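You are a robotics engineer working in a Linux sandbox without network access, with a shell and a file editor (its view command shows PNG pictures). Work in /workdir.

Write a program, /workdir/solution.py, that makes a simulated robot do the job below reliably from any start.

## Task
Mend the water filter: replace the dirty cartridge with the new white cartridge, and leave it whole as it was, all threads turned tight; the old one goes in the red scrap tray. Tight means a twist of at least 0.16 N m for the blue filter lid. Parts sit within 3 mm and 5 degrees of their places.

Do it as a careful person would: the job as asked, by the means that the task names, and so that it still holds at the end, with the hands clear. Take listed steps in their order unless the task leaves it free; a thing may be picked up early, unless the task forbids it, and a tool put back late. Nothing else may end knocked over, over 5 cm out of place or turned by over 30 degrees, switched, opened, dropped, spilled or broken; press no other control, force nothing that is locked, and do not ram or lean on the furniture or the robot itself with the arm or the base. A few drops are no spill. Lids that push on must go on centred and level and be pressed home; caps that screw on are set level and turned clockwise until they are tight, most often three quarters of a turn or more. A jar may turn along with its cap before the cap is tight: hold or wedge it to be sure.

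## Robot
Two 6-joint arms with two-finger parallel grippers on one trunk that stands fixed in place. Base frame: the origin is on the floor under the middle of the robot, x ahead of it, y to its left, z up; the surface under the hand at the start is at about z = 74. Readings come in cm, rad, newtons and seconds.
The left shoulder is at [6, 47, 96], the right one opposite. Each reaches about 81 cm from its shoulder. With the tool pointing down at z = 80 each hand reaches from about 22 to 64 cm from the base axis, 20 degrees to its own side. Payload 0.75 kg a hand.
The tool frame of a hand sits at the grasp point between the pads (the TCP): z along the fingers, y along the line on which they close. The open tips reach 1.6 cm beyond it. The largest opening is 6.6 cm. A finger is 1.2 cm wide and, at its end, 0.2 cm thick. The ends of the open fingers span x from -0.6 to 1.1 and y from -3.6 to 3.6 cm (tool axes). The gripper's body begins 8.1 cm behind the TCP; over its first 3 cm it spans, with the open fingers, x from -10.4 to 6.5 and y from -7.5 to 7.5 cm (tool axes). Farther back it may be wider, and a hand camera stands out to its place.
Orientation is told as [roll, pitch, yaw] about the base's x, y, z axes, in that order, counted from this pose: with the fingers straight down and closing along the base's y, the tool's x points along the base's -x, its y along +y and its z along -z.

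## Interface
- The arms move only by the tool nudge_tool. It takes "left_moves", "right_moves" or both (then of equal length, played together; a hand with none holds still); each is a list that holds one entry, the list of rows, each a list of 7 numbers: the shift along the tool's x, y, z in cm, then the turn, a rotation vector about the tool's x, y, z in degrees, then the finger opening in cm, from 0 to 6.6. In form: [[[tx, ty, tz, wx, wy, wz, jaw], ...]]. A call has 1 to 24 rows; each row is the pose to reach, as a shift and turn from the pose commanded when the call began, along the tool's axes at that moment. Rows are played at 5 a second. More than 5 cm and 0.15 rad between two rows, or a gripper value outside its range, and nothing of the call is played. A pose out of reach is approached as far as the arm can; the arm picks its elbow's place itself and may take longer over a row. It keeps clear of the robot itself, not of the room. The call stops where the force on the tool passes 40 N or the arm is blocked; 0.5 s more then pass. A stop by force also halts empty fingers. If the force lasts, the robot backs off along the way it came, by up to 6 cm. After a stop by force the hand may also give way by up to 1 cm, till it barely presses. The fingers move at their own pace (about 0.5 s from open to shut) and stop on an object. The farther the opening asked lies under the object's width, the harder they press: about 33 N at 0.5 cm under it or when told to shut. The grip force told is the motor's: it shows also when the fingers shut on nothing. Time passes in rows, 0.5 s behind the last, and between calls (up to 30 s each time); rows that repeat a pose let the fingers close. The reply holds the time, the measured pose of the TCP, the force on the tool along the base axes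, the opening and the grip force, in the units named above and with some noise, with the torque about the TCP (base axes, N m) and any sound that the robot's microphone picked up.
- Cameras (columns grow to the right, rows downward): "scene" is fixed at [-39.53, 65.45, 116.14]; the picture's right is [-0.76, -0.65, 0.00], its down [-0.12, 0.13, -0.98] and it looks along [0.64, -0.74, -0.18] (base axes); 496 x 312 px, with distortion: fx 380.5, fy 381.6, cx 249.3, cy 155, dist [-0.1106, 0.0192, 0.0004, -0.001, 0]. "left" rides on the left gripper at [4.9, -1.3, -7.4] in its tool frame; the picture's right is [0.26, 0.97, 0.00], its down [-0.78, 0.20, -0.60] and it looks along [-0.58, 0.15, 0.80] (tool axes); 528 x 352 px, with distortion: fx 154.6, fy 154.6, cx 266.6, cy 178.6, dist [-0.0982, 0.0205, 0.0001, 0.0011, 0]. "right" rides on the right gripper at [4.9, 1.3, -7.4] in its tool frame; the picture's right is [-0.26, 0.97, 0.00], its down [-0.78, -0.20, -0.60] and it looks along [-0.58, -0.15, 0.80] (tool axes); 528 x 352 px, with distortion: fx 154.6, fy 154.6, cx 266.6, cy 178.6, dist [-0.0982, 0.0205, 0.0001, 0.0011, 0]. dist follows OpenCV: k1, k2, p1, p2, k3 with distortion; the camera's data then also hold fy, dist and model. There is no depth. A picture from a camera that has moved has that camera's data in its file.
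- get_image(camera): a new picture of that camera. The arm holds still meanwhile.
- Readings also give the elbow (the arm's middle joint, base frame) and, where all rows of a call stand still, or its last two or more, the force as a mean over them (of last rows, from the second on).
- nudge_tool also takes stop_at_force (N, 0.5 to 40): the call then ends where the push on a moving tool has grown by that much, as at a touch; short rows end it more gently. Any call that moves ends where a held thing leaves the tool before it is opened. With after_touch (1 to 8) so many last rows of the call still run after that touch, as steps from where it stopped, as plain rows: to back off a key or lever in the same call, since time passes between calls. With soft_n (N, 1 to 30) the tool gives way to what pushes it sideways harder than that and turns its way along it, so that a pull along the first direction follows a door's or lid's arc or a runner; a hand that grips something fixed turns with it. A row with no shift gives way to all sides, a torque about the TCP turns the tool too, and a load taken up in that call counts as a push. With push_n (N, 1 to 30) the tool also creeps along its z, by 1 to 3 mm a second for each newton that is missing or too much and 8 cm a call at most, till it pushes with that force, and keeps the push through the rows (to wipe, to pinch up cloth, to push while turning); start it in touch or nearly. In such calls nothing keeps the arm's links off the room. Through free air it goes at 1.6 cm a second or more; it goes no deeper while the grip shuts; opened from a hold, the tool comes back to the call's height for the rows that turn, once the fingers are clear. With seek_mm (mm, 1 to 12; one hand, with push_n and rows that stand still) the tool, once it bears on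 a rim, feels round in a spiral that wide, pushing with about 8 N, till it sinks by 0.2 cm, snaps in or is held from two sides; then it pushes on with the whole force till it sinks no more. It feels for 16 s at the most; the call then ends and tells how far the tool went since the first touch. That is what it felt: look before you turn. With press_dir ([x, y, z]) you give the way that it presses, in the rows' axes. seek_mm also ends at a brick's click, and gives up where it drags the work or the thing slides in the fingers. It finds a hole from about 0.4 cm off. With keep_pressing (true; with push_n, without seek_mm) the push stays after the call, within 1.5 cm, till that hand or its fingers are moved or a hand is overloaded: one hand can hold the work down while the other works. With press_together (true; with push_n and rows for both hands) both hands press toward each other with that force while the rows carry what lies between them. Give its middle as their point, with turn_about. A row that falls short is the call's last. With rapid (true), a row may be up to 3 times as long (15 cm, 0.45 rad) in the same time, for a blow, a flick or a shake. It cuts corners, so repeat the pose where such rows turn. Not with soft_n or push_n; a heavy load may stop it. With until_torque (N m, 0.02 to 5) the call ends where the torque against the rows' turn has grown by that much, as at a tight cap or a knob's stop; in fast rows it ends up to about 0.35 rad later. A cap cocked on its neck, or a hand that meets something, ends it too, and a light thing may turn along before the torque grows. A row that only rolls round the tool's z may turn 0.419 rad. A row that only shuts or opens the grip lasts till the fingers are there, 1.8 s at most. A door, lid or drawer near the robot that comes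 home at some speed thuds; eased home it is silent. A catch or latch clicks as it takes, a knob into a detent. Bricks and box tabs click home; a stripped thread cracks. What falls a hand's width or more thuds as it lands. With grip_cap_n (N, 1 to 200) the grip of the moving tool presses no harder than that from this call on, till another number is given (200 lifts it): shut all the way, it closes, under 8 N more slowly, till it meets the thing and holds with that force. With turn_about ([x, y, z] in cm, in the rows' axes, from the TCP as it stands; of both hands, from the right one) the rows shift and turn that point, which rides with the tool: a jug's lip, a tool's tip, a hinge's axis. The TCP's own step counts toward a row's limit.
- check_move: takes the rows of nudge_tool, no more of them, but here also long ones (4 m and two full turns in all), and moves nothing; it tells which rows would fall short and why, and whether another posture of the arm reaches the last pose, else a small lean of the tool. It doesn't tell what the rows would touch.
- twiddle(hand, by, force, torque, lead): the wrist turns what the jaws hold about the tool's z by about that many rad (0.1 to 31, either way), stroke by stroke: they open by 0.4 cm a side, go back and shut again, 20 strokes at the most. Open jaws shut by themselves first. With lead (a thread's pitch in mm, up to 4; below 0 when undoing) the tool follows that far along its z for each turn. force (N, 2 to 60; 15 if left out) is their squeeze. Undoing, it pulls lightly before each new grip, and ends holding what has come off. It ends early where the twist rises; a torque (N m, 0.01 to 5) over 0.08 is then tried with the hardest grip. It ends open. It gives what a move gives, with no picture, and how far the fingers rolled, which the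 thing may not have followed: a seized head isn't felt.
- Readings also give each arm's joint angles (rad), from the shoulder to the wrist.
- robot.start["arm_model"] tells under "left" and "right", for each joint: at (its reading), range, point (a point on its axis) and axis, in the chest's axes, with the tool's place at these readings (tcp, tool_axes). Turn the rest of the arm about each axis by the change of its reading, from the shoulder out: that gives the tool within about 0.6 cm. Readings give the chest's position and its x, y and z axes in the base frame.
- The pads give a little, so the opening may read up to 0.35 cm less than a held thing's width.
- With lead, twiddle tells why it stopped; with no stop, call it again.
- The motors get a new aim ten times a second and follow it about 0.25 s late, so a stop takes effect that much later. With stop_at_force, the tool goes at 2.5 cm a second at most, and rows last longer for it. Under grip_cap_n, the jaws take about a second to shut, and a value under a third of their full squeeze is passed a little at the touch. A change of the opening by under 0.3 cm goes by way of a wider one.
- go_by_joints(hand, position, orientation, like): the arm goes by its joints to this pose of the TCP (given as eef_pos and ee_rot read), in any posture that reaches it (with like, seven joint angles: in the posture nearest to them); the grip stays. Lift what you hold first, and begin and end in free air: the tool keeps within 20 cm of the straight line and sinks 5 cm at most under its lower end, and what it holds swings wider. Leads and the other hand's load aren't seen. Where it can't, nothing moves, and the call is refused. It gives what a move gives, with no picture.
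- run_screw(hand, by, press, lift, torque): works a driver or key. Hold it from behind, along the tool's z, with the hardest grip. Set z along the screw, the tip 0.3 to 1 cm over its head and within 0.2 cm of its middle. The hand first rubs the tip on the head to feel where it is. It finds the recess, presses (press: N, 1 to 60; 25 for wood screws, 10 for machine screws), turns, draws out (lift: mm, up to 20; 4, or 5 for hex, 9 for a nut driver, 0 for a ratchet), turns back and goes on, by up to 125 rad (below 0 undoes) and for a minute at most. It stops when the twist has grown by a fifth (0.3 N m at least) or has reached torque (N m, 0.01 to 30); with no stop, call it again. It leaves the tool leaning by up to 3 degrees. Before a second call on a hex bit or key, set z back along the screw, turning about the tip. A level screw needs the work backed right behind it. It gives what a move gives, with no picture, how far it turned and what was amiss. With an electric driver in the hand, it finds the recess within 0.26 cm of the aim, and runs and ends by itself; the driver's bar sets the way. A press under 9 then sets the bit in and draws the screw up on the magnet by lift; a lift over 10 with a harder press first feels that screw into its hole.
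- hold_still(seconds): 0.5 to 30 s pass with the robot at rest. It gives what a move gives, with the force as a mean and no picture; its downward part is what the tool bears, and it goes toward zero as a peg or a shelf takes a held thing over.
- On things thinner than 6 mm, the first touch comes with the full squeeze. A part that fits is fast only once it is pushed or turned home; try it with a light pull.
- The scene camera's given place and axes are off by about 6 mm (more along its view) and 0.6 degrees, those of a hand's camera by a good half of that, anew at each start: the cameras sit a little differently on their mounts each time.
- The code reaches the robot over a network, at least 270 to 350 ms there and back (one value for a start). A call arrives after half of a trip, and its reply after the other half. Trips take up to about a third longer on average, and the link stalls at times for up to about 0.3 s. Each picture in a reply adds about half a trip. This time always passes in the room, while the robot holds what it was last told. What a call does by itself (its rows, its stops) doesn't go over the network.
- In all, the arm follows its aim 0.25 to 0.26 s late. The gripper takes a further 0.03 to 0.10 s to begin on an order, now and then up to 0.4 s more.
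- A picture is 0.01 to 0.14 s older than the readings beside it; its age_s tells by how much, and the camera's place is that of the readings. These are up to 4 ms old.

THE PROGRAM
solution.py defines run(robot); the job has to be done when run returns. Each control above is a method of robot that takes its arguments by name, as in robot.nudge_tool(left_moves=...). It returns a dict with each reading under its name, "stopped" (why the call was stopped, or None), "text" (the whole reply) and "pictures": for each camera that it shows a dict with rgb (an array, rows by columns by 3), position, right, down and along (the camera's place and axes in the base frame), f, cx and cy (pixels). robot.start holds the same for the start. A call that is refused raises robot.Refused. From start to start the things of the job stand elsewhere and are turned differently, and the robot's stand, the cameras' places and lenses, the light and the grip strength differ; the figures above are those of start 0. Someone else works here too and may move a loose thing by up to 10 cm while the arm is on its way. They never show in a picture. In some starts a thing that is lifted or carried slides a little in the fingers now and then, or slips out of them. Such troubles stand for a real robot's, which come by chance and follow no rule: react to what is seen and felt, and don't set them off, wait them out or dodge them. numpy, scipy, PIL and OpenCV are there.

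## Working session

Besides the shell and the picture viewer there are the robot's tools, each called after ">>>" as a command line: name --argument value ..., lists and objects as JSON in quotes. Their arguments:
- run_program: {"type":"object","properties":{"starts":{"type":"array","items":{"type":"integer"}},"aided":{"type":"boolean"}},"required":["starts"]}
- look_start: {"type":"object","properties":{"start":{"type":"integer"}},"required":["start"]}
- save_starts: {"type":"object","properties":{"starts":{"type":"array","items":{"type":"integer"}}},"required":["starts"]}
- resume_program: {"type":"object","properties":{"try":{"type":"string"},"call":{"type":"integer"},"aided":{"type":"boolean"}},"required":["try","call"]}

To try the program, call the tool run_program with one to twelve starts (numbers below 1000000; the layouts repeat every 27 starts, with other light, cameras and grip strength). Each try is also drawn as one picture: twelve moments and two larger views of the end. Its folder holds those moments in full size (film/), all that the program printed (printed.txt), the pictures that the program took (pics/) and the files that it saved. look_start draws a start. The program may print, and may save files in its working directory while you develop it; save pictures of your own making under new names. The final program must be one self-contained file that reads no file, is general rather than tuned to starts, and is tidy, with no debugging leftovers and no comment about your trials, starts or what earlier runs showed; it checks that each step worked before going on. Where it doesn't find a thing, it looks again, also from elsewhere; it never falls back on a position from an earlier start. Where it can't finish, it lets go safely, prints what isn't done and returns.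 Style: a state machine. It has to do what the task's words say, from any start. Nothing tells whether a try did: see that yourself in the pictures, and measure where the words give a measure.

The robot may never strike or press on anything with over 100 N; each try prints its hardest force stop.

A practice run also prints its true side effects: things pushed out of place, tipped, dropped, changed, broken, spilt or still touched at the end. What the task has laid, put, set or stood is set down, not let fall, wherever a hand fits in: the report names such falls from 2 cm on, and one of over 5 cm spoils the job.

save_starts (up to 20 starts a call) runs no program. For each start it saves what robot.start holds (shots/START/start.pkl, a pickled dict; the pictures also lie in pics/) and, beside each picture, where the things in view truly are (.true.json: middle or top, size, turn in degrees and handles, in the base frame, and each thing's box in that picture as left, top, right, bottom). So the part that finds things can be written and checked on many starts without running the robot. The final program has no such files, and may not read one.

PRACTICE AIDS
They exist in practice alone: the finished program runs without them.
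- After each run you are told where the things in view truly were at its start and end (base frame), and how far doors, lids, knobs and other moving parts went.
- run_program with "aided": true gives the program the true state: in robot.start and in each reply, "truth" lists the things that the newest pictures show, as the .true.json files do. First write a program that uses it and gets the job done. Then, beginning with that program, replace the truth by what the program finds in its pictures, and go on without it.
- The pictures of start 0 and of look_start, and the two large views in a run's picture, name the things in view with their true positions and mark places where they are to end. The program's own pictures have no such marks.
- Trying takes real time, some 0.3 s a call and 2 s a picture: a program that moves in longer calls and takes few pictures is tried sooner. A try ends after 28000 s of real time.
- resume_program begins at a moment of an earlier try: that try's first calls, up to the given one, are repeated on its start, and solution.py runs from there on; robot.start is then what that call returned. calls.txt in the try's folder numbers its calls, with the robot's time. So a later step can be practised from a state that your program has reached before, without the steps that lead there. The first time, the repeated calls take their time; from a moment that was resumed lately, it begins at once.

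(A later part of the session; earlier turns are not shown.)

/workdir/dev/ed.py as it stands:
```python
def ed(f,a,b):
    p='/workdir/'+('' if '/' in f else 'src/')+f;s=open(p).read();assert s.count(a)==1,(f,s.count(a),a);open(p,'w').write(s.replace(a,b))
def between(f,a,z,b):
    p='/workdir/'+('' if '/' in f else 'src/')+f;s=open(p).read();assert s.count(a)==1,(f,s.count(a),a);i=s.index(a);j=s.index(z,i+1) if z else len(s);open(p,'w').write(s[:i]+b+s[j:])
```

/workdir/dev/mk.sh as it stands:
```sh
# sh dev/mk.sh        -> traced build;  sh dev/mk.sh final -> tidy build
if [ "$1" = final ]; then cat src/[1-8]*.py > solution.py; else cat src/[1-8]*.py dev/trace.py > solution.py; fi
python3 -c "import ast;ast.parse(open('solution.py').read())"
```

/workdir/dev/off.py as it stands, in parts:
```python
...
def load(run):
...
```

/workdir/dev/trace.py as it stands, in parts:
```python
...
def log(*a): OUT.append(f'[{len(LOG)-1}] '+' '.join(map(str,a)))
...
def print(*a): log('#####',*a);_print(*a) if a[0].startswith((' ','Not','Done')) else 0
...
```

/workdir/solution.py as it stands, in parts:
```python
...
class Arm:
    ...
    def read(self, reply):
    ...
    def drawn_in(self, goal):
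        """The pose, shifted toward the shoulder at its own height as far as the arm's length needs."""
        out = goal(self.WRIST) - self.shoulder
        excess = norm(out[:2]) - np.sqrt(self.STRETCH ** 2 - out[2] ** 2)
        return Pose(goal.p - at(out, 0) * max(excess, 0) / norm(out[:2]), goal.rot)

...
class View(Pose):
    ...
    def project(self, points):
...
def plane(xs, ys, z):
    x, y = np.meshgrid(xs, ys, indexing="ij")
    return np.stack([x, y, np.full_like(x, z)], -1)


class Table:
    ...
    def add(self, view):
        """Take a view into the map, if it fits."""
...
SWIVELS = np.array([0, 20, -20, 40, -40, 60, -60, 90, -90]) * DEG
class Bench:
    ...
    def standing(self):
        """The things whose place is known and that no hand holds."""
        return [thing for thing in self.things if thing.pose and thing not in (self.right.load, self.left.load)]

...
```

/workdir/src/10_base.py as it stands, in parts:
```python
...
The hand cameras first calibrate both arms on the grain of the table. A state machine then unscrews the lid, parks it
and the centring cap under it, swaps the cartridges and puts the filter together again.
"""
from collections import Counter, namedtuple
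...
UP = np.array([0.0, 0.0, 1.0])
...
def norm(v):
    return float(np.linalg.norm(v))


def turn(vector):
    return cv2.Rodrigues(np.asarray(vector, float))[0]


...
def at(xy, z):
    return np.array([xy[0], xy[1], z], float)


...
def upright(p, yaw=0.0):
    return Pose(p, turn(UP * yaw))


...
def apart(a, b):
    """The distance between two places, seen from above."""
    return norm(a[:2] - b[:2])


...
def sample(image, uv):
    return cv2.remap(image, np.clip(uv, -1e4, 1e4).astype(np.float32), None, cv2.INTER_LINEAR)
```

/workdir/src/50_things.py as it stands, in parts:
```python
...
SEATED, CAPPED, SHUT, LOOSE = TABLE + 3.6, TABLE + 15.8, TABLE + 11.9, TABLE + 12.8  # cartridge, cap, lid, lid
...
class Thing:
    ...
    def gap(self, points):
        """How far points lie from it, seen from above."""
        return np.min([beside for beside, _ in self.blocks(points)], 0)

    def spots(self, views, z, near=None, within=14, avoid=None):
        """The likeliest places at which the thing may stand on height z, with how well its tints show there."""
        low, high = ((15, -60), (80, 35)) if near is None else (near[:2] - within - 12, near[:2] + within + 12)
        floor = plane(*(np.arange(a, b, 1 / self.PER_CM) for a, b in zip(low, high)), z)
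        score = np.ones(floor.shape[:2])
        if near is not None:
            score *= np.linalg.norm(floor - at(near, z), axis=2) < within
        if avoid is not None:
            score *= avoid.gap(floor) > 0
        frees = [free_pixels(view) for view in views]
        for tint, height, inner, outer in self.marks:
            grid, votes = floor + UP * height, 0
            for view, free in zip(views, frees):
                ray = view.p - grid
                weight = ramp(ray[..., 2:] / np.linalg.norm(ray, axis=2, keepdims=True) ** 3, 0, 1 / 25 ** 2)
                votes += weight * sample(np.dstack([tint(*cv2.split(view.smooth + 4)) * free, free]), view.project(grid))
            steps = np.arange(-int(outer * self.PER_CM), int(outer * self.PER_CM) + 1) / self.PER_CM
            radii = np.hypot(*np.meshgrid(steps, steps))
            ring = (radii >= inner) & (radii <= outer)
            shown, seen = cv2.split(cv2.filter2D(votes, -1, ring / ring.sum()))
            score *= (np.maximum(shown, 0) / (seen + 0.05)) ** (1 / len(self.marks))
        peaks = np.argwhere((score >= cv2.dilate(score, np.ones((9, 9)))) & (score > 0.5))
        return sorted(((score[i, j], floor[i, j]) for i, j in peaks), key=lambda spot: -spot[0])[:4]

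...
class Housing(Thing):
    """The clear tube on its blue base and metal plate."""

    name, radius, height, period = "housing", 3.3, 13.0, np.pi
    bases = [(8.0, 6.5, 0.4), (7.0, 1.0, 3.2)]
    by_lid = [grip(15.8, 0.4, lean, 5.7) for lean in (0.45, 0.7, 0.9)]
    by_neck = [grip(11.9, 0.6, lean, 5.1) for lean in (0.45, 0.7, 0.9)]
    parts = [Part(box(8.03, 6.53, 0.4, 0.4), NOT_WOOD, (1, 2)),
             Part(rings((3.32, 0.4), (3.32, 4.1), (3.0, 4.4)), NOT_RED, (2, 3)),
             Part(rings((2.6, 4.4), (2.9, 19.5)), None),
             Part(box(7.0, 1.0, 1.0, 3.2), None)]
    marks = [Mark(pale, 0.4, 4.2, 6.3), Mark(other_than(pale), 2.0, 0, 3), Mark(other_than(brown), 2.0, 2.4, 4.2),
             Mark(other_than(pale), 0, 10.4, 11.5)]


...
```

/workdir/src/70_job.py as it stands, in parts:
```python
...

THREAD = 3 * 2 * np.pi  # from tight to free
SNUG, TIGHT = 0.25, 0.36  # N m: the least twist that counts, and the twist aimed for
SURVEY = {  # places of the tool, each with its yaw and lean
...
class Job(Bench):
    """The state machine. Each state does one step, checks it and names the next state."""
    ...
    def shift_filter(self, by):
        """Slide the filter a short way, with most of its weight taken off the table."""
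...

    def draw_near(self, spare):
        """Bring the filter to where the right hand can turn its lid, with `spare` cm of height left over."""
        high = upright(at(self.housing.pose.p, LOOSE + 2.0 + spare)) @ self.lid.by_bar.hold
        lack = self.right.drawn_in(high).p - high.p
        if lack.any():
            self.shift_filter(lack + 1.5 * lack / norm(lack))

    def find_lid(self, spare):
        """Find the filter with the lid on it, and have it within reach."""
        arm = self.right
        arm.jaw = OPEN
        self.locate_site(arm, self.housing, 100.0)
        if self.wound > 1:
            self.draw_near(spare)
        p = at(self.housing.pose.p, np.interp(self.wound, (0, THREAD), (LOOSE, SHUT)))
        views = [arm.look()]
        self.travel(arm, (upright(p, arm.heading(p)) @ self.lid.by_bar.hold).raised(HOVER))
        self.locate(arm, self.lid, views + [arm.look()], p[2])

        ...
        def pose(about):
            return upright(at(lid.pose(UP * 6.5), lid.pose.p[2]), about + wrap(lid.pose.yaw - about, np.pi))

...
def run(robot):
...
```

```bash
cd /workdir && cat dev/trace.py && cat dev/why.sh && cat dev/ed.py
```

```text
# ---- dev tracing
import pickle,traceback,time
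LOG=[];OUT=[];TRUTH={};SNAP={}
np.set_printoptions(precision=2,suppress=True,linewidth=200)
NAMES={'housing':'water filter housing','lid':'blue filter lid','centring cap':'yellow centring cap','new cartridge':'white cartridge','old cartridge':'dirty cartridge','cap holder':'cap holder','scrap tray':'red scrap tray'}
NAMES.update({'fallen '+k:v for k,v in NAMES.items()})
def log(*a): OUT.append(f'[{len(LOG)-1}] '+' '.join(map(str,a)))
_print=print
def print(*a): log('#####',*a);_print(*a) if a[0].startswith((' ','Not','Done')) else 0
class Rec:
    def __init__(s,robot):
        s.r=robot; s.start=robot.start; s.Refused=robot.Refused; LOG.append(('start',{},robot.start,None)); s.note(robot.start)
    def note(s,o):
        for t in o.get('truth',[]): TRUTH[t['name']]=t
    def __getattr__(s,n):
        def f(**k):
            o=getattr(s.r,n)(**k); J=JOB[0]
            LOG.append((n,k,o,{a.side:(a.errors,a.load and a.load.name,a.hold and (a.hold.p,a.hold.rot)) for a in J.arms})); s.note(o); SNAP[len(LOG)-1]=({t.name:t.pose and (t.pose.p,t.pose.rot) for t in J.things},J.wound,J.drawn.copy(),{a.side:(a.lag,a.jaw,a.width) for a in J.arms})
            ex=[l for l in o.get('text','').split('\n') if not l.startswith(('left_','right_','chest','clock','head','stops so')) and 'joints allow' not in l]
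            if ex and n!='get_image': log('TEXT',ex)
            return o
        return f
def vs(thing,pose):
    t=TRUTH.get(NAMES[thing.name]);s='%s %s y%.0f t%.1f'%(thing.name,pose.p,pose.yaw/DEG,pose.tilt/DEG)
    if t: s+=' | err %s y%s t%s'%(pose(UP*(.3 if thing.name=='centring cap' else thing.height/2))-t['centre'],t['yaw'],t['tilt'])
    return s
def st(A):
    P=A.pose();return '%s %s y%.0f l%.1f Fz%.0f Tz%.2f j%.2f'%(A.side[0],P.p,P.yaw/DEG,180-P.tilt/DEG,A.push,A.twist,A.opening)
def tru(thing):
    t=TRUTH.get(NAMES[thing.name]);return '%s%s y%s t%s'%(thing.name[:3],t['centre'],t['yaw'],t['tilt']) if t else ''
def hook(cls,name,after):
    f=getattr(cls,name)
    def g(*a,**k):
        n=len(LOG);r=f(*a,**k);log(name,after(r,len(LOG)-n,*a));return r
    g.__name__=name;setattr(cls,name,g)
SH=[0];_fit=fit_pose
def fit_pose(*a,**k):
    r=_fit(*a,**k);SH.append(round(float(r[1]),2));return r
def shares():
    s=SH[1:];del SH[1:];return s[-6:]
hook(Thing,'find',lambda r,n,t,*a:(vs(t,t.pose) if r else t.name+' NOT FOUND')+' %s'%shares()[1::2])
hook(Thing,'measure',lambda r,n,t,*a:(vs(t,t.pose) if r else t.name+' NOT THERE')+' %s'%shares())
hook(Bench,'check_hold',lambda r,n,b,A,*a:vs(A.load,A.pose()@A.hold.inverse())+' hold %s l%.1f %s'%(A.hold.p,180-A.hold.tilt/DEG,shares()))
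hook(Bench,'seize',lambda r,n,b,A,t,*a:'n%d '%n+st(A)+' hold %s '%A.hold.p+tru(t))
hook(Arm,'lower',lambda r,n,A,*a:'n%d gap %.2f '%(n,r)+st(A)+' '+(tru(A.load) if A.load else ''))
hook(Arm,'roll',lambda r,n,A,*a:'%.0f '%(a[0]/DEG)+st(A)+' '+tru(JOB[0].lid)+' '+tru(JOB[0].housing))
hook(Bench,'release',lambda r,n,b,A,*a:'n%d '%n+st(A))
JOB=[];_init=Job.__init__
def init(s,r): JOB.append(s);_init(s,r)
Job.__init__=init
_run=run
def run(robot):
    try: _run(Rec(robot))
    except Exception: log(traceback.format_exc());_print(traceback.format_exc()[-600:])
    finally:
        log('END',*[tru(t) for t in JOB[0].things])
        pickle.dump(LOG,open('log.pkl','wb'));pickle.dump((SNAP,JOB[0].room),open('snap.pkl','wb'));open('dev.txt','w').write('\n'.join(OUT)+'\n')
# sh dev/why.sh run [before] [after] [count]
grep -m${4:-1} -B${2:-8} -A${3:-3} -E "#####   |Traceback" runs/$1/dev.txt | sed 's/  */ /g; s/\[ /[/g; s/ cartridge//; s/centring //' | cut -c1-170
def ed(f,a,b):
    p='/workdir/'+('' if '/' in f else 'src/')+f;s=open(p).read();assert s.count(a)==1,(f,s.count(a),a);open(p,'w').write(s.replace(a,b))
def between(f,a,z,b):
    p='/workdir/'+('' if '/' in f else 'src/')+f;s=open(p).read();assert s.count(a)==1,(f,s.count(a),a);i=s.index(a);j=s.index(z,i+1) if z else len(s);open(p,'w').write(s[:i]+b+s[j:])
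```

```bash
cd /workdir && python3 - <<'E'
import pickle,numpy as np
L=pickle.load(open('runs/025_start68/log.pkl','rb'))
last={}
for i,(n,k,o,_) in enumerate(L):
    for t in o.get('truth',[]):
        if t['name'] in('red scrap tray','water filter housing'):
            c=np.array(t['centre'])
            if t['name'] not in last or np.linalg.norm(c-last[t['name']])>0.25:
                print(i,n,t['name'],c,t['yaw']); last[t['name']]=c
E
grep '#####' runs/025_start68/dev.txt
```

```text
0 start water filter housing [ 52.6 -13.4  80.5] -121.0
0 start red scrap tray [ 49.  -32.   75.5] -90.0
40 nudge_tool water filter housing [ 52.3 -13.6  80.5] -121.0
42 nudge_tool water filter housing [ 52.6 -13.4  81. ] -121.0
43 nudge_tool water filter housing [ 48.9 -16.1  80.5] -121.0
43 nudge_tool red scrap tray [ 48.9 -32.3  75.5] -90.0
85 nudge_tool water filter housing [ 49.1 -15.9  80.5] -121.0
417 nudge_tool water filter housing [ 48.7 -16.   80.5] -121.0
418 nudge_tool water filter housing [ 48.9 -16.   80.8] -121.0
419 nudge_tool water filter housing [ 49.2 -15.8  80.9] -122.0
420 nudge_tool water filter housing [ 52.8 -13.4  83.2] -122.0
421 nudge_tool water filter housing [ 52.9 -13.3  82.7] -122.0
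422 nudge_tool water filter housing [ 52.9 -13.3  82.3] -122.0
423 nudge_tool water filter housing [ 52.8 -13.4  81.4] -122.0
424 nudge_tool water filter housing [ 52.7 -13.5  80.9] -122.0
426 nudge_tool water filter housing [ 52.8 -13.4  80.6] -122.0
[0] ##### survey
[29] ##### unscrew
[104] ##### park_lid
[129] ##### park_cap
[164] ##### scrap_old
[195] ##### insert_new
[262] ##### refit_cap
[295] ##### set_lid
[340] ##### tighten
[408] ##### put_back
[433] ##### withdraw
```

```bash
cd /workdir && python3 - <<'E'
import sys; sys.path.insert(0,'dev')
from ed import *
ed('10_base.py','''and the centring cap under it, swaps the cartridges and puts the filter together again.
''','''and the centring cap under it, swaps the cartridges and puts the filter together again. After a step that went wrong it
looks over the table, rights what has fallen and takes that step anew. Lengths are in cm, angles in rad.
''')
ed('50_things.py','''                votes += weight * sample(np.dstack([tint(*cv2.split(view.smooth + 4)) * free, free]), view.project(grid))
''','''                tinted = tint(*cv2.split(view.smooth + 4)) * free
                votes += weight * sample(np.dstack([tinted, free]), view.project(grid))
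''')
between('70_job.py','    def draw_near(self, spare):','    def find_lid','''    def draw_near(self, spare):
        """Bring the filter to where the right hand can turn its lid, with `spare` cm of height left over."""
        place = self.housing.pose
        high = upright(at(place.p, LOOSE + 2.0 + spare)) @ self.lid.by_bar.hold
        lack = self.right.drawn_in(high).p - high.p

        def room(way):
            others = [thing for thing in self.standing() if apart(thing.pose.p, place.p) > 2]
            return min([thing.gap(place(Housing.PLATE) + way).min() for thing in others] + [1.0])

        if lack.any():
            ways = [turn(UP * veer) @ lack * (1 + 1.5 / norm(lack)) / np.cos(veer) for veer in SWIVELS[:5]]
            self.shift_filter(max(ways, key=room))

''')
ed('50_things.py','''    name, radius, height, period = "housing", 3.3, 13.0, np.pi
''','''    PLATE = plane(np.linspace(-8.0, 8.0, 9), np.linspace(-6.5, 6.5, 9), 0.0)
    name, radius, height, period = "housing", 3.3, 13.0, np.pi
''')
between('70_job.py','def run(robot):',None,'''def run(robot):
    job = Job(robot)
    state, visits = job.survey, Counter()
    while state:
        if state != job.recover:
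            job.step = state
        visits[state, job.step] += 1
        if visits[state, job.step] > 5:
            print("Not done:", ", ".join(STEPS[STEPS.index(job.step.__name__):]))
            state = None if job.step == job.withdraw else job.withdraw
            continue
        print(state.__name__)
        try:
            state = state()
        except (Trouble, robot.Refused, ValueError, cv2.error) as trouble:
            print(f"  {trouble}")
            state = job.recover
''')
ed('70_job.py','''THREAD = 3 * 2 * np.pi  # from tight to free
''','''STEPS = ["survey", "unscrew", "park_lid", "park_cap", "scrap_old", "insert_new", "refit_cap", "set_lid", "tighten",
         "put_back", "withdraw"]
THREAD = 3 * 2 * np.pi  # from tight to free
''')
E
sh dev/mk.sh final; awk 'length>120' solution.py; python3 -c "import numpy as np; print(issubclass(np.linalg.LinAlgError,ValueError))"
python3 - <<'E'
import ast,re,collections
s=open('/workdir/solution.py').read()
t=ast.parse(s)
names=set()
for n in ast.walk(t):
    if isinstance(n,(ast.FunctionDef,ast.ClassDef)): names.add(n.name)
    if isinstance(n,ast.Name) and isinstance(n.ctx,ast.Store): names.add(n.id)
    if isinstance(n,ast.Attribute) and isinstance(n.ctx,ast.Store): names.add(n.attr)
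    if isinstance(n,ast.arg): names.add(n.arg)
    if isinstance(n,ast.alias): names.add(n.asname or n.name)
for n in sorted(names):
    if len(re.findall(r'\b'+n+r'\b',s))<2: print('unused',n)
for f in ast.walk(t):
    if isinstance(f,ast.FunctionDef):
        st={n.id for n in ast.walk(f) if isinstance(n,ast.Name) and isinstance(n.ctx,ast.Store)}|{a.arg for a in f.args.args}
        ld={n.id for n in ast.walk(f) if isinstance(n,ast.Name) and isinstance(n.ctx,ast.Load)}
        if st-ld-{'_','self'}: print(f.name,st-ld-{'_','self'})
print(re.findall(r'\n{4,}',s), [m.start() for m in re.finditer(r'[^\n]\n\n?# -----',s)])
E
ls shots | wc -l
```

```text
True
unused __call__
unused __matmul__
unused run
blue {'g'}
navy {'g'}
pale {'g'}
hole {'b', 'g'}
[] []
27
```

```bash
cd /workdir && ls shots/0 shots/0/pics && python3 - <<'E'
import pickle,json,glob,numpy as np,types
import solution as S
np.set_printoptions(precision=1,suppress=True)
N={'housing':'water filter housing','new':'white cartridge','holder':'cap holder','tray':'red scrap tray'}
for k in sorted(map(int,__import__('os').listdir('shots'))):
    st=pickle.load(open(f'shots/{k}/start.pkl','rb'))
    T={}
    for f in glob.glob(f'shots/{k}/pics/*.true.json'):
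        j=json.load(open(f))
        for t in (j if isinstance(j,list) else j.get('things',j.get('truth',[]))): T[t['name']]=t
    J=S.Job(types.SimpleNamespace(start=st))
    for a,n in N.items():
        if n in T: getattr(J,a).pose=S.upright(S.at(T[n]['centre'],74),np.radians(T[n]['yaw']))
    got=[]
    J.shift_filter=lambda by: got.append(by)
    J.draw_near(3.0)
    if got:
        oth=[t for t in J.standing() if t is not J.housing]
        print(k,J.housing.pose.p,T[N['housing']]['yaw'],got[0],[(t.name,round(t.gap(J.housing.pose(S.Housing.PLATE)).min(),1),round(t.gap(J.housing.pose(S.Housing.PLATE)+got[0]).min(),1)) for t in oth], T[N['tray']]['size'],T[N['housing']]['size'])
E
```

```text
shots/0:
pics
start.pkl

shots/0/pics:
000_left.json
000_left.png
000_left.true.json
000_right.json
000_right.png
000_right.true.json
000_scene.json
000_scene.png
000_scene.true.jsonTraceback (most recent call last):
  File "<stdin>", line 19, in <module>
KeyError: 'red scrap tray'
```

```bash
cd /workdir && cat > dev/draw.py <<'E'
import pickle,json,glob,numpy as np,types,sys
sys.path.insert(0,'/workdir')
import solution as S
np.set_printoptions(precision=1,suppress=True)
N={'housing':'water filter housing','new':'white cartridge','holder':'cap holder','tray':'red scrap tray'}
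for k in sorted(map(int,__import__('os').listdir('shots'))):
    st=pickle.load(open(f'shots/{k}/start.pkl','rb'))
    T={}
    for f in glob.glob(f'shots/{k}/pics/*.true.json'):
        j=json.load(open(f))
        for t in (j if isinstance(j,list) else j.get('things',j.get('truth',[]))): T[t['name']]=t
    J=S.Job(types.SimpleNamespace(start=st))
    for a,n in N.items():
        if n in T: getattr(J,a).pose=S.upright(S.at(T[n]['centre'],74),np.radians(T[n]['yaw']))
    got=[]
    J.shift_filter=lambda by: got.append(by)
    J.draw_near(3.0)
    if got:
        oth=[t for t in J.standing() if t is not J.housing]
        print(k,J.housing.pose.p,T[N['housing']]['yaw'],got[0],[(t.name,round(t.gap(J.housing.pose(S.Housing.PLATE)).min(),1),round(t.gap(J.housing.pose(S.Housing.PLATE)+got[0]).min(),1)) for t in oth])
E
python3 dev/draw.py
```

```text
7 [ 48.3 -12.   74. ] -98.0 [-1.5 -1.2  0. ] [('cap holder', np.float64(2.4), np.float64(3.7)), ('new cartridge', np.float64(9.9), np.float64(11.5))]
10 [ 49.7 -13.3  74. ] -88.0 [-1.8 -1.4  0. ] [('cap holder', np.float64(7.0), np.float64(7.0)), ('scrap tray', np.float64(4.5), np.float64(3.1)), ('new cartridge', np.float64(12.6), np.float64(13.9))]
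14 [ 52.6 -13.4  74. ] -121.0 [-4.6 -1.3  0. ] [('cap holder', np.float64(8.4), np.float64(5.3)), ('scrap tray', np.float64(2.4), np.float64(1.1)), ('new cartridge', np.float64(11.1), np.float64(14.6))]
21 [ 52.2 -11.5  74. ] -118.0 [-4.2 -3.2  0. ] [('cap holder', np.float64(11.3), np.float64(9.0)), ('scrap tray', np.float64(4.5), np.float64(1.1)), ('new cartridge', np.float64(4.8), np.float64(6.1))]
23 [ 51.6 -13.3  74. ] -104.0 [-3.  -2.2  0. ] [('cap holder', np.float64(9.9), np.float64(8.4)), ('scrap tray', np.float64(4.0), np.float64(1.1)), ('new cartridge', np.float64(4.4), np.float64(7.3))]
25 [ 49.1 -13.1  74. ] -121.0 [-1.5 -1.2  0. ] [('cap holder', np.float64(9.5), np.float64(8.9)), ('scrap tray', np.float64(2.7), np.float64(1.5)), ('new cartridge', np.float64(7.1), np.float64(8.8))]
```

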